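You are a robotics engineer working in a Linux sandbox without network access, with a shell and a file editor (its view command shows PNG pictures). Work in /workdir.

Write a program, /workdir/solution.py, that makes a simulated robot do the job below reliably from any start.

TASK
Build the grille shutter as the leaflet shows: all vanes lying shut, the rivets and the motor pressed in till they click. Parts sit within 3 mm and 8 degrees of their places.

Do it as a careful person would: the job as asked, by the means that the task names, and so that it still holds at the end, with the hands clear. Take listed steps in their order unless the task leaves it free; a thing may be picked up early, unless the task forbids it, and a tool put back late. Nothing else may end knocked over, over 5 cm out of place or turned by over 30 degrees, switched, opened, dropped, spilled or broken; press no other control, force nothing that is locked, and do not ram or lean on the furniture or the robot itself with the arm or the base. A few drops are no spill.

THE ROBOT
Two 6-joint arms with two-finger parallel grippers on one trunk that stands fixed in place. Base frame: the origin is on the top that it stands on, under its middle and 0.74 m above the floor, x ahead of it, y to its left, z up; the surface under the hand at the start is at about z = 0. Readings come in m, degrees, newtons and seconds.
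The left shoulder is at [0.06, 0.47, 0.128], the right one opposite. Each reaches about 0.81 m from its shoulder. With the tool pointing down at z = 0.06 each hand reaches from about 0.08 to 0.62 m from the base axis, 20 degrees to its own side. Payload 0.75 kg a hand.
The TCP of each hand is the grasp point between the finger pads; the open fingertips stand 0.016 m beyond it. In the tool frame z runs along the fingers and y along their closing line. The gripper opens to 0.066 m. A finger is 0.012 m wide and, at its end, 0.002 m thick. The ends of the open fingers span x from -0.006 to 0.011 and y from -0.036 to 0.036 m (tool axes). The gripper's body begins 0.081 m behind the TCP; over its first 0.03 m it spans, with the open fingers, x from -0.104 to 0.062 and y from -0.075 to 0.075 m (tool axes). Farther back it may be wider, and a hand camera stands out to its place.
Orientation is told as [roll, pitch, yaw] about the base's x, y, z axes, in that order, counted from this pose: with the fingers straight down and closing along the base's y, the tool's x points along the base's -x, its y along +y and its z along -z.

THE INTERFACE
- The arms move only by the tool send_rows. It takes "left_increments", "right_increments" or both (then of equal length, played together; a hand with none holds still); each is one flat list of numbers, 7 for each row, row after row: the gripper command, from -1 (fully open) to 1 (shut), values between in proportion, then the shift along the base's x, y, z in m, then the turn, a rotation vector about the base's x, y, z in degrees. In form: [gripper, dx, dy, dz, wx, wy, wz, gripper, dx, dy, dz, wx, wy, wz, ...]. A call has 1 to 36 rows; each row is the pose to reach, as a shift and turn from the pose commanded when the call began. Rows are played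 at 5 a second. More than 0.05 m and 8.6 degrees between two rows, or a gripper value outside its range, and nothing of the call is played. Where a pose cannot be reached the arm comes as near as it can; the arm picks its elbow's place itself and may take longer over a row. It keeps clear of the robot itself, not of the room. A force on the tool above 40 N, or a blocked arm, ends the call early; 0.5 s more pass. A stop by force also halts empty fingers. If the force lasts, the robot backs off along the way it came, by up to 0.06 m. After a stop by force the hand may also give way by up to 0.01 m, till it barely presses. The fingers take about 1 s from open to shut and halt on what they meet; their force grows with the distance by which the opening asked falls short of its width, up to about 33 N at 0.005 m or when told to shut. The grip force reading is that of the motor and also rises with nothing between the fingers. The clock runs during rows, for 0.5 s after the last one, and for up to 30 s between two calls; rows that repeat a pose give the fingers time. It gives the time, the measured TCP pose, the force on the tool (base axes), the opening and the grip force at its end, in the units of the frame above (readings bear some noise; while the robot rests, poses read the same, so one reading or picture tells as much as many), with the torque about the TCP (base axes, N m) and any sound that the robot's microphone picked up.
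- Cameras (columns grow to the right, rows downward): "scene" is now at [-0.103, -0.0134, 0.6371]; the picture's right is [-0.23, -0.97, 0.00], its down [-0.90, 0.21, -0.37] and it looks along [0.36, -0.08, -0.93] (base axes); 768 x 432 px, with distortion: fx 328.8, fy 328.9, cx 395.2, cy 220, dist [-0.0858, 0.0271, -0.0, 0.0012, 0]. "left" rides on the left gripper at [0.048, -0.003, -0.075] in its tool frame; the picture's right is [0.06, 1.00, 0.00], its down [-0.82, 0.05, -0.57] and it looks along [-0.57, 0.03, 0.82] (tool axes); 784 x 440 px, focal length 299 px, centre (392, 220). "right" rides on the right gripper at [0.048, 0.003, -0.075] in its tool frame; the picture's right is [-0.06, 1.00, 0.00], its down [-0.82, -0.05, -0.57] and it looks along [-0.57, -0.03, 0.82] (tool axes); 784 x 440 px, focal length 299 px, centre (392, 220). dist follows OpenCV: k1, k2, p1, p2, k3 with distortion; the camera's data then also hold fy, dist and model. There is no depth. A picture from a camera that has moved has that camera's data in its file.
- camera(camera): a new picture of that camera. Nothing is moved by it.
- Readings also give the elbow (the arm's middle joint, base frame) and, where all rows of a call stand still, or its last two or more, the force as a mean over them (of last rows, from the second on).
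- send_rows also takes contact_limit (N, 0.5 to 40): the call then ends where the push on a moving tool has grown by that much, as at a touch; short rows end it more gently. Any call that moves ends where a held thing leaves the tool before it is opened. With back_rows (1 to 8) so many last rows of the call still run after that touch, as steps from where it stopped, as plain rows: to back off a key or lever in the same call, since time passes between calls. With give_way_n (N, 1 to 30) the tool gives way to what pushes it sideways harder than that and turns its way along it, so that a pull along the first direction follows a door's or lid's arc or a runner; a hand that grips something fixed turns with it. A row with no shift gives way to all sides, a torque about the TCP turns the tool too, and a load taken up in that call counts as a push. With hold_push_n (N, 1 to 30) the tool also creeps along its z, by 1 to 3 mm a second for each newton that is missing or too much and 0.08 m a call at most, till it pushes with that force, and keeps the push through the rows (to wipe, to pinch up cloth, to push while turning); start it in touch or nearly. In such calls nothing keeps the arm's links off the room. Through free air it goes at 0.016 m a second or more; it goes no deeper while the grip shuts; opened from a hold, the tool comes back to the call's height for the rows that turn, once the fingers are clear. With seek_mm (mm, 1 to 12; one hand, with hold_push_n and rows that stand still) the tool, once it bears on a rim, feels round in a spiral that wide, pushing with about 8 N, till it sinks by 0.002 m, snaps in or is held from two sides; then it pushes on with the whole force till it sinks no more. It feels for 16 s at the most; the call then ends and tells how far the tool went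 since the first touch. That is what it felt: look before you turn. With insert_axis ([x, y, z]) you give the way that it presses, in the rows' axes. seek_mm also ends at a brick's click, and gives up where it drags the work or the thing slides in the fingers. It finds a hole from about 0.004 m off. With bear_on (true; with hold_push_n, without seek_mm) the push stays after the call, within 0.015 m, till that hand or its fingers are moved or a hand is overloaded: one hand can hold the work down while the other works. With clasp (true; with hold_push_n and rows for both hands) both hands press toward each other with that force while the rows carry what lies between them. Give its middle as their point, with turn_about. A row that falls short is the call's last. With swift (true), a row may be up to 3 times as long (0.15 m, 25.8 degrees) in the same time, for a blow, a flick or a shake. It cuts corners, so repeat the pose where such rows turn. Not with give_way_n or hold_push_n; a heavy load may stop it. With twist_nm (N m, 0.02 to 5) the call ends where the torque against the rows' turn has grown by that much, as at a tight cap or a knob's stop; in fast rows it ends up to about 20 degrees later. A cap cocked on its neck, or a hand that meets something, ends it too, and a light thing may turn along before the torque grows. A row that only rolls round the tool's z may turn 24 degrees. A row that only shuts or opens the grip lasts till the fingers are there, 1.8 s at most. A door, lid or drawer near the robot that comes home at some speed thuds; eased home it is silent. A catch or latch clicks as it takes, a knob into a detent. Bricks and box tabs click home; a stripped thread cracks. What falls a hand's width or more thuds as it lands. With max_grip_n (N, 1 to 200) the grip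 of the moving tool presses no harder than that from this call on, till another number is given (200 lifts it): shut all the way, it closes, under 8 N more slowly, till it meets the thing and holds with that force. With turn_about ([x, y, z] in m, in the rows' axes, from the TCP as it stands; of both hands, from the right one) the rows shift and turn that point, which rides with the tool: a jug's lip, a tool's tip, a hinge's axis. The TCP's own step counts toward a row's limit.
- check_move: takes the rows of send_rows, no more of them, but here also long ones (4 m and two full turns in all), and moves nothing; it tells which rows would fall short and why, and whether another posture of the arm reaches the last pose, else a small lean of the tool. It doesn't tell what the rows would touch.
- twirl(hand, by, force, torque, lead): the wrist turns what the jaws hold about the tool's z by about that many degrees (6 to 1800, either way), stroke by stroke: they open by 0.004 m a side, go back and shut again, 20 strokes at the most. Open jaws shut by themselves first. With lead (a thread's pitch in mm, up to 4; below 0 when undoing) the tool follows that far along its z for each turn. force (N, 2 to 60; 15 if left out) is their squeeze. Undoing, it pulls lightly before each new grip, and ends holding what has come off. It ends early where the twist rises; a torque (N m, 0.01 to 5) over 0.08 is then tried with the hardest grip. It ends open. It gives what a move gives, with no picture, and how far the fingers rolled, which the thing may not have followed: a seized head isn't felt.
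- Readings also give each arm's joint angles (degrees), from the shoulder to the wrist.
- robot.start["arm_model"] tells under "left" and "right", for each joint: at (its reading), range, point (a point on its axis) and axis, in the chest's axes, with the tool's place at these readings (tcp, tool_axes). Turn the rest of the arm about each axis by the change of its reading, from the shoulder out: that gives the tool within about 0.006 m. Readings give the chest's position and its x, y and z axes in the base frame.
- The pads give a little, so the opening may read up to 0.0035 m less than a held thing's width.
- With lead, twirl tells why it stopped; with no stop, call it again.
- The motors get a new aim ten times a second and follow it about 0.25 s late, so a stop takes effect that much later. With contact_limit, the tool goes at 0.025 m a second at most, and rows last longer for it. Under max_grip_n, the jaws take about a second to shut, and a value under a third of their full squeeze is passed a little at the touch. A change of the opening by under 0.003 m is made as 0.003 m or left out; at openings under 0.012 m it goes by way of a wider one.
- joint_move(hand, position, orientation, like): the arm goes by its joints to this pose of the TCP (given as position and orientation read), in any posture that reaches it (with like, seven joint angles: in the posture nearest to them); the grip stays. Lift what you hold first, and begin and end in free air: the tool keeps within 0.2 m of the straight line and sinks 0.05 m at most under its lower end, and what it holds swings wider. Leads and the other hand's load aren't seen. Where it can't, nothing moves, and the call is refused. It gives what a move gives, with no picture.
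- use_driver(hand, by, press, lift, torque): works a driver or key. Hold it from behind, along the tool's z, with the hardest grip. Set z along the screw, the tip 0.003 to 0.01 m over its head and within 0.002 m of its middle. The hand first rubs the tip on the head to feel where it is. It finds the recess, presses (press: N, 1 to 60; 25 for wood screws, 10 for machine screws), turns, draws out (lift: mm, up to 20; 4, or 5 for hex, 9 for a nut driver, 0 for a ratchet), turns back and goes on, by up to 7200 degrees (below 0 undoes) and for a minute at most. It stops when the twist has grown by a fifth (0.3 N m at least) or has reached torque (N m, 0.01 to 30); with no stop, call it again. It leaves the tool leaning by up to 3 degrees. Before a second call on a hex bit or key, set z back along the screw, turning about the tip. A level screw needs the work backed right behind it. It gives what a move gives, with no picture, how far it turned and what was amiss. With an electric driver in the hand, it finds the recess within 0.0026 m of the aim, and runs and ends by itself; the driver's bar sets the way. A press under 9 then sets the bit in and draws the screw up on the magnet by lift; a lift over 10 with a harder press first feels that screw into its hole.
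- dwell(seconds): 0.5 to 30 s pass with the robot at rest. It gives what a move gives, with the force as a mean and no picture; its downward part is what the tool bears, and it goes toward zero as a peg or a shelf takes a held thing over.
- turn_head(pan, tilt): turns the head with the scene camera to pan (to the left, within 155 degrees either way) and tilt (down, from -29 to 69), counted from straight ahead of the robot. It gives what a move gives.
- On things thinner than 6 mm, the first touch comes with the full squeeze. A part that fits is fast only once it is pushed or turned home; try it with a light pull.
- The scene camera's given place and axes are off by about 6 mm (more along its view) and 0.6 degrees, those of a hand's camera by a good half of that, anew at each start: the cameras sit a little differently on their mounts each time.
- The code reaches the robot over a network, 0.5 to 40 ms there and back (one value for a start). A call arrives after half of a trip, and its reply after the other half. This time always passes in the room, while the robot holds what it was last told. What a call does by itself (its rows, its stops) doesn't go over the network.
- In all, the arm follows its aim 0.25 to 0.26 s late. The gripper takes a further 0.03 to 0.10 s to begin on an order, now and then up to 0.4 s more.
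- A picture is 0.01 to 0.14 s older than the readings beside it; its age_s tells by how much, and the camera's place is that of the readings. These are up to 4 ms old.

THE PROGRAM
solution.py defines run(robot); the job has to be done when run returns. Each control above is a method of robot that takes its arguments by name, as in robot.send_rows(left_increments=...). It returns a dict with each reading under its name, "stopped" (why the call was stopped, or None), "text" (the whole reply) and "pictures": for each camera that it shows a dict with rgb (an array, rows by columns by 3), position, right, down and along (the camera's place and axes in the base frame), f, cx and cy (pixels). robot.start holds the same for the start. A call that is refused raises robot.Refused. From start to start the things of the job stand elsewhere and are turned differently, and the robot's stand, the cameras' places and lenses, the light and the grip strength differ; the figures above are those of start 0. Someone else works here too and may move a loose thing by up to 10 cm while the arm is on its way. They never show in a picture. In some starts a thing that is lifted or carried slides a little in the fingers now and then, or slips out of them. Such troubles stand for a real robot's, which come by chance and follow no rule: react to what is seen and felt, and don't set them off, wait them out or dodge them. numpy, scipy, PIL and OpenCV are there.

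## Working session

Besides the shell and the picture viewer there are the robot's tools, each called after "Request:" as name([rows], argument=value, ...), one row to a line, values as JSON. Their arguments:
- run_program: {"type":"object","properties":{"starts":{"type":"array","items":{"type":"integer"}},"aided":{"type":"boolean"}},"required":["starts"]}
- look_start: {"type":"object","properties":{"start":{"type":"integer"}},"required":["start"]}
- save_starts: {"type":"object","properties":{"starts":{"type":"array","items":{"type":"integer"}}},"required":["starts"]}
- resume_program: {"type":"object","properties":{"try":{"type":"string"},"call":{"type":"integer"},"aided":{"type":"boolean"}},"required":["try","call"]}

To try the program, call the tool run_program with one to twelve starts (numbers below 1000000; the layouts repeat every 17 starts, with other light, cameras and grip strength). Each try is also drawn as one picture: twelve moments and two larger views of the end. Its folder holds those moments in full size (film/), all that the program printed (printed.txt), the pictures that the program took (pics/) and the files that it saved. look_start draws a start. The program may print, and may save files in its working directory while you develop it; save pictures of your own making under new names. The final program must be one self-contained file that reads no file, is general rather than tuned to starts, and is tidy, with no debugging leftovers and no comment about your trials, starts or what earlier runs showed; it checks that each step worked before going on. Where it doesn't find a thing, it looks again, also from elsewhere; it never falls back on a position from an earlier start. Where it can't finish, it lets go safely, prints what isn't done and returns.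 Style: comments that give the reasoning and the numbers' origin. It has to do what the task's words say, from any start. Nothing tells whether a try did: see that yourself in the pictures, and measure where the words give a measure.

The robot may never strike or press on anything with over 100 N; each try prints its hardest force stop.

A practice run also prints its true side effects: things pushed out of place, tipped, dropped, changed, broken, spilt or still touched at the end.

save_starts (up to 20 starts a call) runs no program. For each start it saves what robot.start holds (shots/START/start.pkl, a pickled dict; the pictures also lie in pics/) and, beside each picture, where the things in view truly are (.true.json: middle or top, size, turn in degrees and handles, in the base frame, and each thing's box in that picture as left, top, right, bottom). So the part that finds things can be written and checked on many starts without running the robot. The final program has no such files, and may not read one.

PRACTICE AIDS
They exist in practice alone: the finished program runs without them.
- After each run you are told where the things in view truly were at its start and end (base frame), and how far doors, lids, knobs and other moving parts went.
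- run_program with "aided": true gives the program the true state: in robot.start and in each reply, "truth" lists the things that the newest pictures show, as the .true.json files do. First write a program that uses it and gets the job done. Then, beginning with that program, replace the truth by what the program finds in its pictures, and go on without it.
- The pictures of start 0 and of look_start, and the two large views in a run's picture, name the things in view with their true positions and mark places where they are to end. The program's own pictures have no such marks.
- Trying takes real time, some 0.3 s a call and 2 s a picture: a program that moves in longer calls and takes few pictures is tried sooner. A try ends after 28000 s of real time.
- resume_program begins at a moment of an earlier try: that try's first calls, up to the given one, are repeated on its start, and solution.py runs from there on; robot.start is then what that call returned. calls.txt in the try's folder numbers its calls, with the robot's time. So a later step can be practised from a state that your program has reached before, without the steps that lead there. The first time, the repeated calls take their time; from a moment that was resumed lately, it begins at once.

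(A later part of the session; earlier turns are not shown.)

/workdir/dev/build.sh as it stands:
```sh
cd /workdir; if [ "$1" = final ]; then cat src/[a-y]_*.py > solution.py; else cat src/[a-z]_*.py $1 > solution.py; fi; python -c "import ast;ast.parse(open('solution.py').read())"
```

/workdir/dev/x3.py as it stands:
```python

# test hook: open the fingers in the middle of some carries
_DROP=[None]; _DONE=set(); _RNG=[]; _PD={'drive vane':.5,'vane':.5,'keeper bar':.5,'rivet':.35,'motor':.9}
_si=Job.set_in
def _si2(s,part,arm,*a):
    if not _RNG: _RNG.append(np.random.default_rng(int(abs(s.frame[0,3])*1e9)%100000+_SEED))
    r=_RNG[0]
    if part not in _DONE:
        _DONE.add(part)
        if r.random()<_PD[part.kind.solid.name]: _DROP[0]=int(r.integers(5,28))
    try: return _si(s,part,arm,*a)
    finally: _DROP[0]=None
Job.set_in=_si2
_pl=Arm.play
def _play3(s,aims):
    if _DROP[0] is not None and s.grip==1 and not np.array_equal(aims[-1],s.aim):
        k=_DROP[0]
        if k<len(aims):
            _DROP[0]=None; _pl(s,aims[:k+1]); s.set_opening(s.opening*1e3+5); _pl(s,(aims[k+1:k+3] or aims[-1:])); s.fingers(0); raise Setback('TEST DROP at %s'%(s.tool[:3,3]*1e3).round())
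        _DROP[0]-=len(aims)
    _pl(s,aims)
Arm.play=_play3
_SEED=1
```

```bash
cd /workdir; sed -n 1,380p src/e_job.py
```

```text
# -------------------------------------------------------------------------------- the job

FOUND = 0.6  # fits of a thing that is there score 0.7 to 1, fits of nothing below 0.5
# Views of the frame that tell the joints' errors apart: the hand's turn, its lean toward the
# shoulder and the front (degrees), and the camera's distance (m).
STANCES = ((90, 10, 0, 0.28), (90, 35, 0, 0.30), (170, 25, 0, 0.22), (135, 10, 15, 0.16),
           (45, 15, 30, 0.2), (0, 25, 10, 0.27), (0, 35, 0, 0.17), (0, 8, 0, 0.16))


@dataclass
class Load:
    kind: Kind
    arm: Arm
    width: float
    held: np.ndarray    # its pose in the tool
    origin: np.ndarray  # where it was taken from

    @property
    def pose(self):
        return self.arm.tool @ self.held

    @property
    def grip(self):
        return Grip(inverse(self.held), self.width)

    @property
    def cruise(self):
        """The tool's height (mm) at which it clears the work even if it swings by 35 degrees."""
        lever = norm(apply(inverse(TIPS) @ self.held, self.kind.solid.corners)).max()
        return (Bench.TALLEST + lever * np.sin(35 * DEG)) / MM + FINGERTIP


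def in_holder(kind, T):
    return bool(kind is RIVETS and T[2, 2] > 0.95 and abs(T[2, 3] / MM - HOLDER_TOP) < 4)


def turned_spread(T, spread):
    """A spread along the outer axes of a pose, told along its own."""
    return (np.reshape(spread, (2, 3)) @ abs(T[:3, :3])).ravel()


def spun(solid, T, degrees):
    """The pose, turned about the vertical through the solid's middle."""
    middle = pose(apply(T, solid.middle))
    return middle @ turn(z=degrees) @ inverse(middle) @ T


def guesses(view, kind, rests, point):
    """Rough poses that a thing near a point may have in a view."""
    for rest in rests:
        top = 0.8 * kind.solid.heights(rest)[1] * MM
        overview = Overview(view.picture, view.camera, top, point[:2], (170, 170), view.colours.hue)
        near = norm(overview.places - point[:2]) < 45 * MM
        for _, rough in overview.find(kind.solid, rest, near, 0.3)[:2]:
            # The map tells neither a thing's two ends apart nor the motor's sides.
            for angle in range(0, 360, 45 if kind is MOTORS else 180):
                yield spun(kind.solid, rough, angle)


class Job:
    def __init__(self, robot):
        self.robot = robot
        self.arms = {side: Arm(robot, side) for side in ("left", "right")}
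        self.bench = self.frame = self.load = None
        self.fitted = []    # parts seen in their seats
        self.clicked = []   # parts heard to click home
        self.strays = {}    # the points where parts that have gone amiss were last known to be
        self.blocked = []   # poses that the hand could not get to

    def pending(self):
        return [part for part in PARTS
                if part not in (self.clicked if part.kind.catch else self.fitted)]

    def assembly(self, without=None):
        return [(shutter(*(part for part in self.fitted if part is not without)), self.frame)]

    def around(self, kind, T):
        """What is known to lie near a thing at this pose."""
        return self.assembly() * (kind is not FRAMES) + [(SOCKET, T)] * in_holder(kind, T)

    def go(self, arm, target, height=100):
        """Only one arm is over the work at a time."""
        for other in self.arms.values():
            if other is not arm:
                other.park()
        arm.travel(arm.drawn_in(target), height)

    # ---- finding the frame

    def outlooks(self):
        """Pictures of the table with their cameras' poses: from the head, then from the hands."""
        for arm in self.arms.values():
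            arm.park()
        picture = self.robot.camera(camera="scene")["pictures"]["scene"]
        self.bench = Bench(picture)
        for arm in self.arms.values():
            arm.wall = self.bench.nearest_wall
        yield picture, camera_pose(picture)
        for y, arm in itertools.product((0, 0.25), self.arms.values()):
            target = arm.sighting((0.18, y * arm.sign, 0), 60, 15, 0, 0.32)
            if arm.reaches(target):
                self.go(arm, target)
                yield arm.picture(), arm.tool @ arm.mount

    def candidates(self, solid, rests):
        """Rough poses of things that look like the solid, as a list for each outlook."""
        for picture, camera in self.outlooks():
            found = []
            for rest in rests:
                height = 0.8 * solid.heights(rest)[1] * MM
                found += Overview(picture, camera, height).find(solid, rest, self.bench.area(height))
            yield [T for _, T in sorted(found, key=lambda f: -f[0])]

    def sight_frame(self, arm, stance, spread):
        """Looks at the whole frame from a stance; returns the view and the fit, or None."""
        target = arm.sighting(self.frame[:3, 3], *stance)
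        if not (self.bench.clears(apply(target, HAND_BODY)) and arm.reaches(target)):
            return None
        self.go(arm, target, 0)
        view = arm.look()
        found = fit(view, *self.assembly()[0], spread)
        return (view, found) if found.quality > FOUND else None

    def calibrate(self, arm):
        """Learns an arm's errors from views of the frame, and its camera's from the fingers."""
        stated, errors = arm.mount, []
        for places in filter(None, self.candidates(FRAME, [UPRIGHT])):
            self.frame, sightings = places[0], []
            for stance in STANCES:
                sighting = self.sight_frame(arm, stance, (18, 18, 12, 3, 3, 5))
                if sighting:
                    sightings.append(sighting)
                    view = sighting[0]
                    fingers = fit(view, OPEN_FINGERS, view.camera @ inverse(stated),
                                  (4, 4, 6, .3, .3, .3))
                    if fingers.quality > FOUND:
                        errors.append(offset(stated, inverse(fingers.pose) @ view.camera))
                    mount = stated @ motion(np.median(errors or [np.zeros(6)], axis=0) * MM_DEG)
                    self.frame, worst = arm.calibrate(sightings, places[0], mount)
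            if len(sightings) >= 5 and worst < 4:
                arm.table_hue = np.median([view.colours.hue for view, _ in sightings], axis=0)
                return self.frame
            arm.offsets = np.zeros(6)
        raise Setback(f"the {arm.side} hand's camera does not make out the frame")

    def views_of_frame(self):
        """Finds the frame afresh, and yields views of it from one side after the other."""
        for places in filter(None, self.candidates(shutter(*self.fitted), [UPRIGHT])):
            self.frame, seen = places[0], False
            for stance, side in itertools.product((STANCES[0], STANCES[5]), ("right", "left")):
                sighting = self.sight_frame(self.arms[side], stance, (12, 12, .3, .05, .05, 4))
                if sighting:
                    self.frame, seen = sighting[1].pose, True
                    yield sighting[0]
            if seen:
                return
        raise Setback("the frame is nowhere to be seen")

    def track_frame(self, view, spread):
        """Corrects the frame's pose, if the view shows enough of it."""
        others = [(self.load.kind.solid, self.load.pose)] if self.load else []
        found = fit(view, *self.assembly()[0], spread, others)
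        # The notches all look alike, so a frame that has moved far has to be seen whole.
        seen = found.quality > FOUND and norm(offset(self.frame, found.pose)) < 6
        if seen:
            self.frame = found.pose
        return seen

    # ---- checking the work

    def seated(self, part, found, view):
        """Whether a fit shows a part within the task's 3 mm and 8 degrees of its seat.

        A part left on a rim is at least 4.5 mm too high; the camera judges depth to 0.8 %.
        """
        miss = min((offset(self.frame @ part.seat, twin) for twin in part.kind.twins(found.pose)),
                   key=lambda d: norm(d[3:]))
        doubt = 0.008 * norm(offset(view.camera, found.pose)[:3])
        return (found.quality > FOUND and norm(miss[:2]) < 2.8
                and abs(miss[2]) < 1.5 + doubt + part.kind.catch
                and norm(miss[3:5 if part.kind is RIVETS else 6]) < 6)

    def inspect(self, part, view):
        found = fit(view, part.kind.solid, self.frame @ part.seat, (1.5, 1.5, 2, 1.5, 1.5, 1.5),
                    self.assembly(without=part))
        return self.seated(part, found, view)

    def review(self):
        """Returns the fitted parts that no view shows in their seats, and takes them up again."""
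        # A dropped part may hide them, so they are not judged until it has been picked up.
        doubtful = [] if self.strays else self.fitted
        for view in self.views_of_frame():
            doubtful = [part for part in doubtful if not self.inspect(part, view)]
            if not doubtful:
                break
        for part in doubtful:
            # What has clicked, or lies under a seated part, can't have come out.
            covered = not part.kind.catch and any(
                other.seat[2, 3] > part.seat[2, 3] and other.seat[1, 3] * part.seat[1, 3] >= 0
                for other in self.fitted if other not in doubtful)
            if not covered and part not in self.clicked:
                self.fitted.remove(part)
                self.strays[part] = apply(self.frame @ part.seat, part.kind.solid.middle)
        return doubtful

    # ---- finding loose parts

    def look_down_on(self, point, side):
        """A view of a point from 0.2 m above it, clear of the fingers; None if out of reach."""
        for arm in sorted(self.arms.values(), key=lambda arm: arm.side != side):
            for yaw in (0, -45, -90, 45, -135, 90):
                wanted = pose(point) @ turn(z=yaw * arm.sign) @ shift(-20, 0, 100) @ DOWN
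                target = arm.kept_off(wanted)
                if (abs(offset(wanted, target)[:2]) < (30, 110)).all() and (
                        self.bench.clears(apply(target, HAND_BODY)) and arm.reaches(target)):
                    self.go(arm, target)
                    return arm.look()
        return None

    def credit(self, view, kind, found):
        """How well a fit explains a view's colours, and 0 if no thing can lie like that."""
        solid, T = kind.solid, found.pose
        others, air = self.around(kind, T), solid.heights(T)[0]
        if (found.quality < FOUND or air < -6
                or intrusion(apply(T, solid.core), self.assembly()) > 3
                or in_holder(kind, T) and likeness(view, SOCKET, T, [(solid, T)]) < 0.15):
            return 0
        # It may also be borne by a loose thing, of which nothing is known here.
        borne = air < 4 or intrusion(apply(raised(T, -4), solid.samples[:, 0]), others) > 0
        return likeness(view, solid, T, others) * (1 if borne else 0.5)

    def recognise(self, view, kind, point):
        """The fit that best explains a view of a loose thing near a point, or None.

        It is sought as it was laid out, then as it may have fallen, then on top of other things.
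        """
        solid, best, best_score, match = kind.solid, None, 0, 0
        size = norm(solid.corners - solid.middle).max() / MM
        for rests, height, odds in ((kind.rests[:1], 0, 1), (kind.rests[1:], 0, 0.9),
                                    *((kind.rests, height, 0.75) for height in (13, 20, 29))):
            # The smaller a thing, the more it may tilt and the less its size tells its height.
            rise, tilt = (size ** 2 / 900, min(18, 700 / size)) if height else (size / 40, 1)
            for guess in guesses(view, kind, [raised(rest, height) for rest in rests], point):
                spread = turned_spread(guess, (8, 8, rise, tilt, tilt, 12))
                found = fit(view, solid, guess, spread, self.around(kind, guess))
                credit = self.credit(view, kind, found)
                if credit > 0.15 and credit * found.support * odds > best_score:
                    best, best_score, match = found, credit * found.support * odds, credit
            if match > 0.42 and best.quality > (0.93 if odds == 1 else 0.85):
                break
        return best if best and (best.quality > 0.7 or match > 0.8) else None

    def locate(self, part):
        """Yields the fit and view of each thing of the part's kind that is not yet fitted."""
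        def points():
            if part in self.strays:
                yield self.strays[part]
            for places in self.candidates(solid, part.kind.rests[:2]):
                # The parts already fitted show up as well, so the frame is searched last.
                places = sorted(places[:6], key=lambda T: (
                    abs(offset(self.frame, T)[:2]) < (100, 90)).all())
                distinct = []
                for point in (apply(T, solid.middle) for T in places):
                    if all(norm(point - other) > 35 * MM for other in distinct):
                        distinct.append(point)
                yield from distinct[:4]

        solid = part.kind.solid
        for point in points():
            view = self.look_down_on(point, part.side)
            found = view and self.recognise(view, part.kind, point)
            if found:
                yield found, view

    # ---- choosing grips and places

    def admits(self, arm, tool):
        return self.bench.clears(apply(tool, HAND_BODY)) and arm.spans(raised(tool, 20))

    def allows(self, kind, arm, grip, T):
        """Whether there is room for a grip on a thing at a pose."""
        tool = T @ grip.tool
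        # Beyond a lean of 62 degrees the hand lies on the work whichever side is down.
        if tool[2, 2] > -np.cos(62 * DEG) or not self.admits(arm, tool):
            return False
        fingers = apply(tool, np.vstack([finger_points(grip.width + gap, 45) for gap in (3, 12)]))
        return (fingers[:, 2].min() / MM > min(0, kind.solid.heights(T)[0]) + 1.5
                and intrusion(fingers, [(kind.solid, T), *self.around(kind, T)]) < 0
                and arm.bends_to(tool))

    def holds(self, kind, arm, grip, T):
        """The twins of a pose that allow a grip, the easiest on the wrist first."""
        outward = T[:2, 3] - arm.shoulder
        outward = outward / norm(outward) + (1, 0)
        twins = sorted(kind.twins(T), key=lambda twin: (twin @ grip.tool)[:2, 0] @ outward)
        return (twin for twin in twins if self.allows(kind, arm, grip, twin))

    def picks(self, kind, arm, T, view):
        """The (grip, pose)s in which an arm can take a thing, without the doubtful if possible."""
        def doubtful(grip, twin):
            """Something unknown shows where a finger is to go, or the hand got stuck there."""
            tool = twin @ grip.tool
            tips = apply(inverse(view.camera) @ tool, finger_points(grip.width + 14, 8))
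            pixels = view.project(tips)
            bare = view.expect(pixels, [(kind.solid, T), *self.around(kind, twin)]) == TABLE
            covered = view.colours.distance(TABLE)[view.index(pixels)] > 1.5
            return ((bare & covered & view.inside(pixels)).mean() > 0.25 or any(
                (abs(offset(tool, other)) < 12).all() for other in self.blocked))

        picks = [(grip, twin) for grip in kind.grips for twin in self.holds(kind, arm, grip, T)]
        picks.sort(key=lambda pick: round((pick[1] @ pick[0].tool)[2, 2], 1))  # upright hand first
        return [pick for pick in picks if not doubtful(*pick)] or picks

    def plan(self, kind, arm, picks, goals):
        """The first (grip, start, end) that brings a thing to one of the goals, or None."""
        for grip, start in picks:
            ends = list(itertools.islice(
                (end for goal in goals for end in self.holds(kind, arm, grip, goal)), 5))
            if ends and arm.reaches(start @ grip.tool):
                for end in ends:
                    if arm.reaches(end @ grip.tool):
                        return grip, start, end
        return None

    def spots(self, part, attitudes):
        """Poses on the bare table that the part's own arm reaches, and some that both do."""
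        places = np.mgrid[0:0.35:0.02, -0.46:0.47:0.02].reshape(2, -1).T
        # In the two far corners the hand would meet the bins.
        places = places[(abs(places) < (self.bench.nearest_wall - 0.12, 0.25)).any(1)]
        handy = {side: (abs(norm(places - arm.shoulder) - 0.38) < 0.18) & (norm(places) > BERTH)
                 for side, arm in self.arms.items()}
        spots = []
        for attitude, yaw in itertools.product(attitudes, ALL_ROUND):
            T = turn(z=heading(self.frame) + yaw) @ attitude
            outline = apply(T, part.kind.solid.samples[::5, 0])[:, :2]
            rooms = np.array([self.bench.room(outline + place) for place in places])
            for room in (rooms * handy[part.side], rooms * handy["left"] * handy["right"]):
                while room.max() > 12 * MM:
                    place = places[room.argmax()]
                    spots.append(pose((*place, 0)) @ T)
                    room[norm(places - place) < 0.05] = 0
        return spots

    def stations(self, part, T):
        """Lists of poses to bring a thing to: its seat, then those ever more moves from it."""
        def possible(arm, grip, goal):
            return next(self.holds(kind, arm, grip, goal), None) is not None

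        kind = part.kind
        goals = [raised(self.frame @ part.seat, kind.catch)]
        yield goals
        goals = self.spots(part, kind.landings) or goals
        yield goals
        if T[2, 2] < -0.97:
            # What stands on its head is first tipped over on to its side.
            yield self.spots(part, lying(kind.solid, turn(x=128), air=2))
        fallen = self.spots(part, [max(kind.rests[1:], key=lambda rest: rest[2, :3] @ T[2, :3])])
        for _ in range(2):
            onward = [(arm, grip) for arm in self.arms.values() for grip in kind.grips
                      if any(possible(arm, grip, goal) for goal in goals)]
            # A thing may turn by a few degrees as it is let go.
            goals = [spot for spot in fallen if any(
                all(possible(arm, grip, spun(kind.solid, spot, angle)) for angle in (-7, 7))
                for arm, grip in onward)]
            yield goals

    def workable(self, frame, margin):
        """Whether the arms reach all empty seats of a frame there, give or take some mm."""
        return all(any(self.admits(self.arms[part.side], shift(*d) @ T @ part.kind.grips[0].tool)
                       for T in part.kind.twins(frame @ part.seat))
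                   for d in ((-margin, 0), (0, margin), (0, -margin))
                   for part in self.pending()[::-1])

    # ---- handling

    def grasp(self, kind, arm, grip, T):
        """Measures a thing once more from close by and shuts the fingers on it."""
        tool = T @ grip.tool
        depth = FINGERTIP + (tool[2, 3] / MM - kind.solid.heights(T)[1]) / tool[2, 2]
        self.go(arm, raised(backed(tool, depth + 12), 35))
```

```bash
cd /workdir; sed -n 380,700p src/e_job.py; cat src/z_debug.py
```

```text
        self.go(arm, raised(backed(tool, depth + 12), 35))
        arm.set_opening(min(66, kind.grips[0].width + 24))
        arm.move(arm.drawn_in(backed(tool, depth + 12)))
        arm.settle(arm.drawn_in(backed(tool, depth + 8)), (2, 2, 3, 1, 1, 1))
        solid = shutter(*self.fitted) if kind is FRAMES else kind.solid
        found = fit(arm.look(), solid, T, turned_spread(T, (3, 3, 1, .4, .4, 2)),
                    self.around(kind, T))
        if found.quality < FOUND or norm(offset(T, found.pose)[:3]) > 10:
            raise Setback(f"the {kind.solid.name} is no longer where it lay")
        tool = found.pose @ grip.tool
        arm.set_opening(grip.width + 14)
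        self.blocked.append(tool)
        arm.move(backed(tool, 1), stride=8)
        arm.settle(tool, (.8, .8, .9, .6, .6, .8))
        arm.fingers(0)
        held = inverse(arm.tool) @ found.pose
        # The fingers draw the thing to their middle.
        held = shift(y=-(held @ grip.tool)[1, 3] / MM) @ held
        self.load = Load(kind, arm, grip.width, held, found.pose)
        self.check_grip()
        self.blocked.pop()

    def gripping(self):
        """The pads give by up to 3.5 mm."""
        load = self.load
        return bool(load) and max(0.7, load.width - 4) < load.arm.opening / MM < load.width + 1

    def check_grip(self):
        if not self.gripping():
            raise Setback(f"the {self.load.kind.solid.name} is not between the fingers")

    def measure_load(self):
        """Finds how the load has slid in the fingers; returns the view, if that shows it."""
        self.check_grip()
        load, view, fits = self.load, self.load.arm.look(), []
        for slide, swing in ((1, 1), (4, 6), (8, 15), (10, 30)):
            spread = turned_spread(load.held, (slide, 0.5, slide, 1, swing, 1))
            fits.append(fit(view, load.kind.solid, load.pose, spread, self.assembly()))
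            if fits[-1].quality > 0.8:
                break
        found = max(fits, key=lambda f: f.quality)
        if found.quality < FOUND:
            return None
        load.held = inverse(view.tool) @ found.pose
        return view

    def hoist(self):
        """Lifts the load, after drawing it out from under the rim of the arm's foot."""
        load, arm = self.load, self.load.arm
        points = apply(load.pose, load.kind.solid.samples[:, 0])[:, :2] - arm.shoulder
        away = points.mean(0) / norm(points.mean(0))
        way = next(d for d in np.arange(0, 0.3, 0.004) if norm(points + d * away).min() > FOOT)
        if way:
            out = pose((*way * away, 0))
            arm.move(raised(arm.tool, 4), out @ raised(arm.tool, 4), stride=6)
            load.origin = out @ load.origin
        arm.lift(max(0, load.cruise - arm.tool[2, 3] / MM))

    def carry(self, target):
        """Brings the load high over a target. If it is tilted on the way, it gets more air."""
        arm = self.load.arm
        height = max(self.load.cruise, target[2, 3] / MM)
        tilt = norm(arm.tool[:3, 2] - target[:3, 2])
        self.go(arm, raised(target, height - target[2, 3] / MM), height + 40 * tilt)

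    def release(self):
        load, self.load = self.load, None
        arm = load.arm
        arm.fingers(max(load.width, arm.opening / MM) + 8)
        arm.move(arm.drawn_in(backed(arm.tool, 25)), stride=8)
        arm.set_opening(66)
        arm.lift(20)

    def lay_down(self, spot):
        load, arm = self.load, self.load.arm
        self.carry(spot @ load.grip.tool)
        planned = load.grip
        self.measure_load()
        target = spot @ (load.grip if self.admits(arm, spot @ load.grip.tool) else planned).tool
        height = 6 + STEM * in_holder(load.kind, spot)
        arm.move(raised(target, height + 40))
        if arm.lower(raised(target, height + 2)):
            arm.settle(raised(target, height), (1, 1, 1.5, 1, 1, 2))
            arm.lower(raised(target, 0.5))
        self.release()

    def vantage(self, part, tool):
        """A pose nearer the frame's middle, from which the camera sees past the fingers."""
        return pose(-0.4 * part.seat[1, 3] * self.frame[:3, 1]) @ tool

    def insert(self, part, seat):
        """Lowers the load into its seat, and tries again beside it if it stays on the rim."""
        load, arm, kind = self.load, self.load.arm, part.kind

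        def target(height):
            return raised(self.frame @ shift(*nudge) @ seat @ inverse(load.held), height)

        def measure():
            view = self.measure_load()
            if view is None or norm(offset(planned, load.held)[3:]) > 8 and not (
                    self.allows(kind, arm, load.grip, self.frame @ seat)
                    and arm.reaches(target(0))):
                raise Setback("it has slid too far in the fingers")
            return view

        if kind is BARS:
            # The pins take a bar that is 2.2 mm too far out, but 0.7 mm inward it meets the ribs.
            seat = shift(y=0.8 * np.sign(seat[1, 3])) @ seat
        # The motor comes down wide of the far bar, which leaves it only a millimetre.
        wide = pose(4 * MM * (kind is MOTORS) * self.frame[:3, 1])
        planned = load.held
        for nudge in ((0, 0), (0, 0), (0.8, 0), (-0.8, 0), (0, 0.8), (0, -0.8)):
            self.carry(self.vantage(part, target(kind.entry + 38)))
            view = measure()
            if arm.tool[2, 3] > target(kind.entry + 48)[2, 3]:
                self.go(arm, self.vantage(part, target(kind.entry + 38)), 0)
                view = measure()
            if not self.track_frame(view, (5, 5, 1.5, .3, .3, 2)):
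                raise Setback("the frame is not where it was")
            arm.move(wide @ target(kind.entry + 22), wide @ target(kind.entry + 9), stride=15)
            arm.settle(wide @ target(kind.entry + 6), (2, 2, 2, 1, 1, 1))
            self.track_frame(measure(), (.5, .5, .5, .1, .1, .15))
            arm.settle(target(kind.entry + 3), (.45, .6, 1.5, .6, .6, .4))
            arm.lower(target(0.5))
            measure()
            # Every rim is at least 6 mm high.
            if (abs(offset(self.frame @ seat, load.pose)) < (4, 4, 3.5, 4, 4, 4)).all():
                return
            arm.lift(kind.entry + 10)
        raise Setback("it does not go into its seat")

    def let_go(self):
        """Puts down what is still held, and leaves both hands open and in free air."""
        load, part = self.load, (self.pending() or PARTS)[0]
        if load and load.kind is not FRAMES:
            kind, arm, grip = load.kind, load.arm, load.grip
            self.strays[part] = apply(load.pose, kind.solid.middle) * (1, 1, 0) + (0, 0, 15 * MM)
            if self.gripping() and norm(offset(load.origin, load.pose)[:3]) > 3:
                self.hoist()
                goals = ([load.origin] * in_holder(kind, load.origin)
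                         + self.spots(part, kind.landings + kind.rests[1:]))
                # If it has swung, the fingers' corners may stand out below it.
                ends = (end for goal in goals for air in (0, 4)
                        for end in self.holds(kind, arm, grip, raised(goal, air)))
                end = next((end for end in ends if arm.reaches(end @ grip.tool)), load.origin)
                self.strays[part] = apply(end, kind.solid.middle)
                self.lay_down(end)
        if self.load:
            self.release()
        for arm in self.arms.values():
            if arm.tool[2, 3] < 0.09:
                arm.lift(40)
            arm.set_opening(66)

    # ---- the steps

    def arrange(self):
        """Slides the frame, as little as brings all empty seats well within reach."""
        view, steps = next(self.views_of_frame()), range(-132, 133, 6)
        moves = sorted(itertools.product(steps, steps, range(-40, 41, 4)),
                       key=lambda m: m[0] ** 2 + m[1] ** 2 + (1.7 * m[2]) ** 2)
        goals = (shift(x, y) @ spun(FRAME, self.frame, angle) for x, y, angle in moves)
        goals = list(itertools.islice((T for T in goals if self.workable(T, 8)), 1))
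        for arm in (self.arms["right"], self.arms["left"]):
            plan = self.plan(FRAMES, arm, self.picks(FRAMES, arm, self.frame, view), goals)
            if plan:
                self.grasp(FRAMES, arm, *plan[:2])
                target = plan[2] @ inverse(self.load.held)
                arm.move(target, stride=4)
                arm.settle(target, (2, 2, 3, 2, 2, 1.5))
                self.release()
                self.review()
                return
        raise Setback("the frame lies where the arms can't work on it")

    def fetch(self, part):
        """Sets a part in its seat or, if no one grip does for that, lays it down more handily."""
        kind, finds = part.kind, self.locate(part)
        found, view = next(finds, (None, None))
        if found is None:
            self.strays.pop(part, None)
            raise Setback("it is nowhere to be seen within reach")
        if kind is RIVETS and part.seat[1, 3] < 0 and found.pose[2, 2] < 0.8:
            # Only the far seat has room for a leaning hand, so a fallen rivet is kept for that.
            found, view = next((find for find in finds if find[0].pose[2, 2] > 0.8), (found, view))
        self.strays[part] = apply(found.pose, kind.solid.middle)
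        if self.seated(part, found, view):
            return self.accept(part)
        arms = sorted(self.arms.values(), key=lambda arm: arm.side != part.side)
        picks = {arm: self.picks(kind, arm, found.pose, view) for arm in arms}
        if not any(picks.values()):
            # It is wedged in. Gripped as if it lay on top, it comes out or at least shifts.
            picks = {arm: [(grip, raised(T, -12)) for grip, T in
                           self.picks(kind, arm, raised(found.pose, 12), view)] for arm in arms}
        for moves, goals in enumerate(self.stations(part, found.pose)):
            for arm in arms:
                plan = self.plan(kind, arm, picks[arm], goals)
                if plan and moves == 0:
                    return self.set_in(part, arm, *plan)
                if plan:
                    self.grasp(kind, arm, *plan[:2])
                    self.hoist()
                    self.strays[part] = apply(plan[2], kind.solid.middle)
                    return self.lay_down(plan[2])
        raise Setback("there is no way to grip it")

    def set_in(self, part, arm, grip, start, end):
        self.grasp(part.kind, arm, grip, start)
        self.hoist()
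        self.insert(part, inverse(self.frame) @ end)
        self.release()
        self.strays[part] = apply(end, part.kind.solid.middle)
        self.go(arm, self.vantage(part, arm.tool), 0)
        view = arm.look()
        self.track_frame(view, (2, 2, .5, .1, .1, .7))
        if not self.inspect(part, view):
            raise Setback("it has not stayed in its seat")
        self.accept(part)

    def accept(self, part):
        self.fitted.append(part)
        del self.strays[part]

    def press(self, part):
        """Presses a part home with the shut fingers, which can't slide along it as a grip does."""
        kind, arm = part.kind, self.arms[part.side]
        seat = raised(self.frame @ part.seat, kind.catch)
        tools = (T @ grip.tool
                 for grip in pinches([(0, 0, kind.solid.corners[:, 2].max() / MM)], 0, -.5, (0, 180))
                 for T in self.holds(kind, arm, grip, seat))
        tool = next(filter(arm.reaches, tools), None)
        if tool is None:
            raise Setback("it can't be reached to press it")
        self.go(arm, raised(tool, 20))
        arm.fingers(0)
        arm.move(raised(tool, 8))
        arm.settle(raised(tool, 5), (1, 1, 2, .8, .8, 3))
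        arm.lower(tool)
        arm.press()
        arm.lift(30)
        arm.set_opening(66)

    def advance(self):
        """Does the next thing that the first unfinished part needs."""
        part, before = self.pending()[0], [arm.clicks for arm in self.arms.values()]
        if not self.workable(self.frame, 0 if self.fitted else 4):
            return self.arrange()
        pressing = part in self.fitted
        try:
            (self.press if pressing else self.fetch)(part)
        finally:
            if part.kind.catch and [arm.clicks for arm in self.arms.values()] != before:
                self.clicked.append(part)
        if pressing and part not in self.clicked:
            raise Setback("it has not clicked")

    def prepare(self):
        self.robot.turn_head(pan=0, tilt=68)
        # Each arm places the frame a few mm differently; from here on both use the mean.
        frames = [self.calibrate(arm) for arm in self.arms.values()]
        self.frame = between(*frames, 0.5)
        for arm, frame in zip(self.arms.values(), frames):
            arm.base = self.frame @ inverse(frame)

    def build(self):
        """Returns the parts that a last look does not show in their seats."""
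        attempts, shaken = dict.fromkeys(PARTS, 0), False
        while self.pending():
            part = self.pending()[0]
            attempts[part] += 1
            if attempts[part] > 12:
                raise Setback(f"{part.name} could not be fitted")
            try:
                if shaken:
                    self.let_go()
                    self.review()
                    shaken = False
                self.advance()
            except Setback as why:
                print(f"Trying {part.name} again: {why}")
                shaken = True
        return self.review()


def run(robot):
    job, doubtful = Job(robot), []
    try:
        job.prepare()
        doubtful = job.build()
    except Setback as why:
        print(f"Giving up: {why}")
    for tidy_up in (job.let_go, *(arm.park for arm in job.arms.values())):
        try:
            tidy_up()
        except Setback as why:
            print(f"Could not clear the hands: {why}")
    undone = [part.name for part in PARTS if part in job.pending() + doubtful]
    print("Not done: " + ", ".join(undone) if undone else "The shutter is built.")


# ======== DEBUG
import pickle as _pk, sys as _sys, traceback as _tb, time as _time
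np.set_printoptions(suppress=True,linewidth=250,precision=2)
_L=[]; _N=[0,0]; _F=[]; _V=[]
def _log(*a): _L.append(' '.join(str(x) for x in a))
def _who():
    f=_sys._getframe(2); s=[]
    while f and f.f_code.co_name!='run':
        if f.f_code.co_name[0] not in '<_': s.append(f.f_code.co_name)
        f=f.f_back
    return '<'.join(s[:3])
_sh=shutter
def shutter(*p):
    s=_sh(*p); s.key=tuple(PARTS.index(x) for x in p); return s
def _nm(s): return getattr(s,'key',s.name)
_fit=fit
def _fit2(view,solid,guess,spread,others=(),**k):
    r=_fit(view,solid,guess,spread,others,**k)
    if 'recognise' not in _who(): _log(f'   F{len(_F)} pic{view.n}',_who(),solid.name,'q%.2f'%r.quality,'d',offset(guess,r.pose),'at',r.pose[:3,3]*1e3,'%.1f'%heading(r.pose))
    _F.append(dict(n=view.n,side=view.side,tool=view.tool,camera=view.camera,opening=view.opening,hue=view.colours.hue,solid=_nm(solid),guess=guess,spread=spread,others=[(_nm(s),T) for s,T in others],pose=r.pose,q=r.quality,joints=view.joints,k=k))
    return r
fit=_fit2
_look=Arm.look
def _look2(s):
    v=_look(s); v.n=_N[0]; v.side=s.side; v.opening=s.opening; return v
Arm.look=_look2
_play=Arm.play
def _play2(s,aims,**o):
    try: _play(s,aims,**o)
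    finally:
        r=_N[1]; T=s.tool
        ex={k:v for k,v in r.items() if not k.startswith(('left_','right_','chest','head','left joints allow','right joints allow')) and k not in('text','time','pictures','truth','arm_model') and v is not None}
        _log(f'c{_N[0]} t{r["time"]:.0f}',s.side[0],_who(),len(aims),(T[:3,3]*1e3).round(1),Rotation.from_matrix((T@DOWN)[:3,:3]).as_euler('xyz',degrees=True).round(1),'F',r[s.side+'_force'],'w%.1f'%(s.opening*1e3),r[s.side+'_grasp_force'],ex or '')
        _P.append(dict(n=_N[0],who=_who(),side=s.side,q=s.joints,aim=s.aim,aims=aims,F=r[s.side+'_force']+r[s.side+'_moment'],J=s.forward(s.joints)[1],T=T))
_P=[]
Arm.play=_play2
_cal=Arm.calibrate
def _cal2(s,si,fr,m):
    p,w=_cal(s,si,fr,m); _log('  CAL worst %.1f'%w,s.offsets/DEG,s.mount[:3,3]*1e3,'rms',np.sqrt(np.mean([offset(p,s.forward(v.joints+s.offsets)[0]@s.mount@inverse(v.camera)@f.pose)**2 for v,f in si],0))); return p,w
Arm.calibrate=_cal2
_find=Overview.find
def _find2(s,solid,*a,**k):
    r=_find(s,solid,*a,**k); 'guesses' in _who() or _log('  SURVEY',_N[0],solid.name,[('%.2f'%c,*(T[:2,3]*1e3).round().tolist(),round(heading(T))) for c,T in r]); return r
Overview.find=_find2
class _R:
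    def __init__(s,r): s.r=r; s.start=r.start; s.Refused=r.Refused
    def __getattr__(s,k):
        def f(**a):
            _N[0]+=1; r=getattr(s.r,k)(**a)
            if k=='send_rows': _N[1]=r
            if k=='camera' and a['camera']!='scene': _V.append(_N[0])
            if k=='check_move' and 'fall short' in r['text']: _log('  CHECK',r['text'][:200])
            return r
        return f
_seated=Job.seated
def _seated2(s,part,f,v):
    r=_seated(s,part,f,v); T=f.pose; _log('  SEAT',_who(),part.name,r,'q%.2f'%f.quality,offset(s.frame@part.seat,T).round(1)); return r
Job.seated=_seated2
_grasp=Job.grasp
def _grasp2(s,kind,arm,grip,T):
    _log('  GRASP',kind.solid.name,arm.side,[g is grip for g in kind.grips].index(True),(T[:3,3]*1e3).round(),round(heading(T)),'up',T[2,:3].round(1),'lean %.0f'%(np.arccos(-(T@grip.tool)[2,2])/DEG)); return _grasp(s,kind,arm,grip,T)
Job.grasp=_grasp2
_rec=Job.recognise
def _rec2(s,v,kind,point):
    n=len(_F); r=_rec(s,v,kind,point); m=len(_F)-n; del _F[n:]
    _F.append(dict(n=v.n,side=v.side,tool=v.tool,camera=v.camera,opening=v.opening,hue=v.colours.hue,solid=kind.solid.name,guess=pose(point),spread=None,others=[(_nm(a),T) for a,T in s.assembly()],pose=r.pose if r else pose(point),q=r.quality if r else 0,joints=v.joints))
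    _log(f'  REC F{n} pic{v.n}',kind.solid.name,m,'fits',(point*1e3).round(),r and 'q%.2f like %.2f'%(r.quality,likeness(v,kind.solid,r.pose,s.around(kind,r.pose))),*(((r.pose[:3,3]*1e3).round(1),round(heading(r.pose)),'up',r.pose[2,:3].round(2)) if r else ())); return r
Job.recognise=_rec2
_lay=Job.lay_down
def _lay2(s,T): _log('  LAY',(T[:3,3]*1e3).round(),round(heading(T)),'up',T[2,:3].round(1)); return _lay(s,T)
Job.lay_down=_lay2
_ST={}; _adv=Job.advance
def _adv2(s):
    ix=PARTS.index; _log('ADVANCE',_N[0],s.pending()[0].name)
    _ST[_N[0]]=_pk.dumps(dict(arms={k:{a:b for a,b in v.__dict__.items() if a!='robot'} for k,v in s.arms.items()},frame=s.frame,fitted=list(map(ix,s.fitted)),clicked=list(map(ix,s.clicked)),strays={ix(k):v for k,v in s.strays.items()},blocked=s.blocked))
    return _adv(s)
Job.advance=_adv2
def _resume(n,blob):
    st=_pk.loads(blob); _N[0]=n
    def init(s,robot,side): s.__dict__.update(st['arms'][side]); s.robot=robot
    def prepare(s):
        s.frame=st['frame']; s.fitted=[PARTS[i] for i in st['fitted']]; s.clicked=[PARTS[i] for i in st['clicked']]; s.strays={PARTS[i]:v for i,v in st['strays'].items()}; s.blocked=st['blocked']; next(s.outlooks())
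    Arm.__init__=init; Job.prepare=prepare
_print=print
def print(*a): _print(*[str(x).replace('; the commanded pose is now the measured one','') for x in a]); _log('PRINT',*a)
_run=run
def run(robot):
    try: _run(_R(robot))
    except Exception: print(_tb.format_exc()[-900:])
    finally:
        _print('calls',_N[0],'cpu %.0f'%_time.process_time())
        open('log.txt','w').write('\n'.join(_L)+'\n'); _pk.dump((_F,_P,_V,_ST),open('fits.pkl','wb'))
```

```bash
cd /workdir; sh dev/build.sh dev/x3.py; cat dev/sum.sh
```

```text
# sum.sh RUNNO [pattern]
for d in /workdir/runs/$1_start*; do echo "== $(basename $d)"; grep -E "${2:-PRINT|GRASP|heard|stopped|out of reach}" $d/log.txt | cut -c1-${3:-150}; done
```

Request:
run_program(starts=[3,5,10], aided=true)

```text
start 3: the program ran to its end; ended at 666 s after 560 calls; force stops 0; side effects: none; picture: runs/028_start3/film.png
truly, at the start (base frame, m): shutter frame middle [0.222, -0.038, 0.015], turned -112.0 degrees; drive vane middle [0.234, 0.138, 0.009], turned -96.0 degrees; shutter vane middle [0.303, 0.228, 0.009], turned -84.0 degrees; shutter vane middle [0.023, 0.153, 0.009], turned -87.0 degrees; shutter vane middle [0.124, 0.274, 0.009], turned -123.0 degrees; keeper bar middle [0.013, -0.241, 0.006], turned -116.0 degrees; keeper bar middle [0.138, -0.28, 0.006], turned -83.0 degrees; push rivet middle [0.207, -0.277, 0.022], turned -74.0 degrees; push rivet middle [0.218, -0.32, 0.022], turned -74.0 degrees; shutter motor middle [0.286, -0.239, 0.018], turned -92.0 degrees; leaflet middle [0.47, -0.078, 0.133], turned -93.0 degrees; rivet holder middle [0.213, -0.298, 0.013], turned -74.0 degrees; parts bin middle [0.49, 0.45, 0.063], turned -93.0 degrees
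truly, at the end (base frame, m): shutter frame middle [0.222, -0.039, 0.015], turned -113.0 degrees; drive vane middle [0.235, 0.025, 0.02], turned -113.0 degrees; shutter vane middle [0.211, -0.013, 0.02], turned -112.0 degrees; shutter vane middle [0.195, -0.054, 0.02], turned -112.0 degrees; shutter vane middle [0.178, -0.095, 0.02], turned -112.0 degrees; keeper bar middle [0.266, -0.044, 0.026], turned -113.0 degrees; keeper bar middle [0.152, 0.004, 0.026], turned -113.0 degrees; push rivet middle [0.266, -0.043, 0.028], turned -68.0 degrees; push rivet middle [0.152, 0.004, 0.028], turned -59.0 degrees; shutter motor middle [0.322, 0.005, 0.022], turned -112.0 degrees; rivet holder middle [0.212, -0.298, 0.013], turned -75.0 degrees; parts bin middle [0.49, 0.45, 0.063], turned -93.0 degrees; parts bin middle [0.49, -0.55, 0.063], turned -87.0 degrees; leaflet middle [0.47, -0.078, 0.133], turned -93.0 degrees
Trying the drive vane again: TEST DROP at [216.  73. 123.]
Trying the far rivet again: TEST DROP at [233. -93. 110.]
Trying the motor again: TEST DROP at [ 280. -130.   90.]
The shutter is built.
calls 560 cpu 82

start 5: the program ran to its end; ended at 956 s after 764 calls; force stops 0; side effects: none; picture: runs/028_start5/film.png
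truly, at the start (base frame, m): shutter frame middle [0.192, -0.033, 0.015], turned -72.0 degrees; drive vane middle [0.25, 0.147, 0.009], turned -83.0 degrees; shutter vane middle [0.328, 0.245, 0.009], turned -81.0 degrees; shutter vane middle [0.051, 0.171, 0.009], turned -93.0 degrees; shutter vane middle [0.016, 0.261, 0.009], turned -110.0 degrees; keeper bar middle [-0.013, -0.293, 0.006], turned -100.0 degrees; keeper bar middle [0.102, -0.28, 0.006], turned -119.0 degrees; push rivet middle [0.202, -0.287, 0.022], turned -95.0 degrees; push rivet middle [0.199, -0.331, 0.022], turned -95.0 degrees; shutter motor middle [0.282, -0.253, 0.018], turned -87.0 degrees; leaflet middle [0.472, -0.054, 0.133], turned -93.0 degrees; rivet holder middle [0.201, -0.309, 0.013], turned -95.0 degrees
truly, at the end (base frame, m): shutter frame middle [0.2, -0.034, 0.015], turned -79.0 degrees; drive vane middle [0.176, 0.026, 0.02], turned -79.0 degrees; shutter vane middle [0.184, -0.062, 0.02], turned -79.0 degrees; shutter vane middle [0.176, -0.018, 0.02], turned -79.0 degrees; shutter vane middle [0.194, -0.105, 0.02], turned -79.0 degrees; keeper bar middle [0.239, -0.014, 0.026], turned -79.0 degrees; keeper bar middle [0.117, -0.037, 0.026], turned -79.0 degrees; push rivet middle [0.239, -0.014, 0.028], turned -84.0 degrees; push rivet middle [0.117, -0.037, 0.028], turned -80.0 degrees; shutter motor middle [0.258, 0.057, 0.022], turned -80.0 degrees; rivet holder middle [0.202, -0.309, 0.013], turned -95.0 degrees; parts bin middle [0.49, 0.45, 0.063], turned -93.0 degrees; parts bin middle [0.49, -0.55, 0.063], turned -87.0 degrees; leaflet middle [0.472, -0.054, 0.133], turned -93.0 degrees
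Trying the drive vane again: TEST DROP at [225. 157. 114.]
Trying grey vane 2 again: TEST DROP at [166. -52.  81.]
Trying grey vane 3 again: TEST DROP at [161.  31. 115.]
Trying the near keeper bar again: stopped in row 12 (right hand): the held thing left the tool
Trying the far keeper bar again: TEST DROP at [ -16. -297.  108.]
Trying the far rivet again: TEST DROP at [ 212. -196.  111.]
Trying the motor again: TEST DROP at [ 280. -252.   86.]
The shutter is built.
calls 764 cpu 150

start 10: the program ran to its end; ended at 968 s after 789 calls; force stops 1, the hardest at 47 N; side effects: sh holder tipped; picture: runs/028_start10/film.png
truly, at the start (base frame, m): shutter frame middle [0.21, -0.015, 0.015], turned -84.0 degrees; drive vane middle [0.312, 0.178, 0.009], turned -94.0 degrees; shutter vane middle [0.295, 0.254, 0.009], turned -79.0 degrees; shutter vane middle [0.051, 0.167, 0.009], turned -97.0 degrees; shutter vane middle [0.034, 0.268, 0.009], turned -77.0 degrees; keeper bar middle [-0.039, -0.175, 0.006], turned -98.0 degrees; keeper bar middle [0.1, -0.23, 0.006], turned -114.0 degrees; push rivet middle [0.199, -0.223, 0.022], turned -74.0 degrees; push rivet middle [0.211, -0.265, 0.022], turned -74.0 degrees; shutter motor middle [0.304, -0.297, 0.018], turned -81.0 degrees; leaflet middle [0.472, -0.123, 0.133], turned -97.0 degrees; rivet holder middle [0.205, -0.244, 0.013], turned -74.0 degrees; parts bin middle [0.49, 0.45, 0.063], turned -93.0 degrees; parts bin middle [0.49, -0.55, 0.063], turned -87.0 degrees
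truly, at the end (base frame, m): shutter frame middle [0.21, -0.018, 0.015], turned -84.0 degrees; drive vane middle [0.19, 0.044, 0.02], turned -83.0 degrees; shutter vane middle [0.193, -0.044, 0.02], turned -84.0 degrees; shutter vane middle [0.188, -0.001, 0.02], turned -84.0 degrees; shutter vane middle [0.197, -0.088, 0.02], turned -84.0 degrees; keeper bar middle [0.127, -0.014, 0.026], turned -84.0 degrees; keeper bar middle [0.25, -0.001, 0.026], turned -84.0 degrees; push rivet middle [0.25, -0.001, 0.028], turned -177.0 degrees; push rivet middle [0.127, -0.014, 0.028], turned -62.0 degrees; shutter motor middle [0.275, 0.068, 0.022], turned -84.0 degrees; rivet holder middle [0.227, -0.232, 0.023], turned -49.0 degrees; parts bin middle [0.49, 0.45, 0.063], turned -93.0 degrees; leaflet middle [0.472, -0.123, 0.133], turned -97.0 degrees; parts bin middle [0.49, -0.55, 0.063], turned -87.0 degrees
Trying grey vane 1 again: TEST DROP at [166.  35. 116.]
Trying grey vane 2 again: the vane is no longer where it lay
Trying grey vane 3 again: TEST DROP at [ 51. 209. 112.]
Trying the far rivet again: TEST DROP at [ 216. -111.  108.]
Trying the far rivet again: the rivet is no longer where it lay
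Trying the far rivet again: stopped in row 3 (right hand): the force on the tool passed its limit at 47 N (the readings are from after the stop)
Trying the far rivet again: the right hand does not get to its place
Trying the motor again: TEST DROP at [ 302. -301.   87.]
The shutter is built.
calls 789 cpu 148
```

```bash
cd /workdir; grep -n "PRINT\|GRASP\|REC \|LAY\|ADVANCE" runs/028_start10/log.txt | cut -c1-200 | tail -40
```

```text
427:ADVANCE 388 the far keeper bar
434:  REC F95 pic395 keeper bar 8 fits [ 112. -238.    6.] q0.91 like 0.80 [  99.9 -231.    -0.6] -114 up [-0.    0.02  1.  ]
436:  GRASP keeper bar right 0 [ 100. -231.   -1.] -114 up [-0.  0.  1.] lean 1
471:ADVANCE 427 the near rivet
478:  REC F105 pic434 rivet 2 fits [ 224. -274.   22.] q1.00 like 1.31 [ 210.4 -267.1   26. ] -173 up [-0.01 -0.    1.  ]
480:  GRASP rivet right 0 [ 210. -267.   26.] -67 up [-0.  0.  1.] lean 1
511:ADVANCE 462 the near rivet
522:ADVANCE 473 the far rivet
529:  REC F114 pic480 rivet 2 fits [ 210. -230.   22.] q1.00 like 1.27 [ 199.  -225.2   25.9] -172 up [-0.    0.01  1.  ]
531:  GRASP rivet right 0 [ 199. -225.   26.] -53 up [0. 0. 1.] lean 0
542:PRINT Trying the far rivet again: TEST DROP at [ 216. -111.  108.]
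552:ADVANCE 502 the far rivet
555:  REC F117 pic506 rivet 22 fits [ 214. -112.   15.] q0.82 like 0.96 [ 214.4 -177.4   19.6] 41 up [ 0.02  1.   -0.07]
562:  GRASP rivet right 11 [ 214. -177.   20.] 40 up [ 0.3  1.  -0.1] lean 17
568:PRINT Trying the far rivet again: the rivet is no longer where it lay
576:ADVANCE 527 the far rivet
579:  REC F120 pic531 rivet 16 fits [ 212. -174.   20.] q1.00 like 1.32 [ 218.1 -181.9    7.8] 40 up [0. 1. 0.]
596:  GRASP rivet right 11 [ 218. -182.    8.] 40 up [0. 1. 0.] lean 0
603:PRINT Trying the far rivet again: stopped in row 3 (right hand): the force on the tool passed its limit at 47 N (the readings are from after the stop); the commanded pose is now the measured one
611:ADVANCE 565 the far rivet
614:  REC F123 pic569 rivet 16 fits [ 216. -179.    8.] q0.94 like 1.27 [ 221.2 -178.7    7.8] 40 up [0. 1. 0.]
621:  GRASP rivet right 11 [ 221. -179.    8.] 40 up [0.3 1.  0. ] lean 15
627:PRINT Trying the far rivet again: the right hand does not get to its place
635:ADVANCE 590 the far rivet
638:  REC F125 pic594 rivet 16 fits [ 219. -176.    8.] q0.97 like 1.16 [ 233.6 -168.1    7.8] 41 up [0.   1.   0.01]
655:  GRASP rivet right 11 [ 234. -168.    8.] 41 up [0. 1. 0.] lean 0
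670:  LAY [  60. -240.    8.] -85 up [0. 1. 0.]
682:ADVANCE 639 the far rivet
685:  REC F128 pic643 rivet 16 fits [  64. -240.    8.] q1.00 like 1.34 [  58.7 -239.9    7.7] -84 up [-0.  1. -0.]
687:  GRASP rivet right 7 [  59. -240.    8.] -84 up [-0.  1. -0.] lean 45
740:ADVANCE 687 the far rivet
752:ADVANCE 699 the motor
759:  REC F143 pic706 motor 72 fits [ 298. -296.   23.] q0.92 like 0.92 [ 297.1 -301.    -0.6] -81 up [0.01 0.01 1.  ]
761:  GRASP motor right 0 [ 297. -301.   -1.] -81 up [0. 0. 1.] lean 1
774:PRINT Trying the motor again: TEST DROP at [ 302. -301.   87.]
784:ADVANCE 730 the motor
787:  REC F146 pic734 motor 80 fits [ 305. -301.   15.] q0.89 like 0.96 [ 299.3 -300.8   -0.7] -81 up [0.   0.01 1.  ]
789:  GRASP motor right 0 [ 299. -301.   -1.] -81 up [0. 0. 1.] lean 0
831:ADVANCE 767 the motor
870:PRINT The shutter is built.
```

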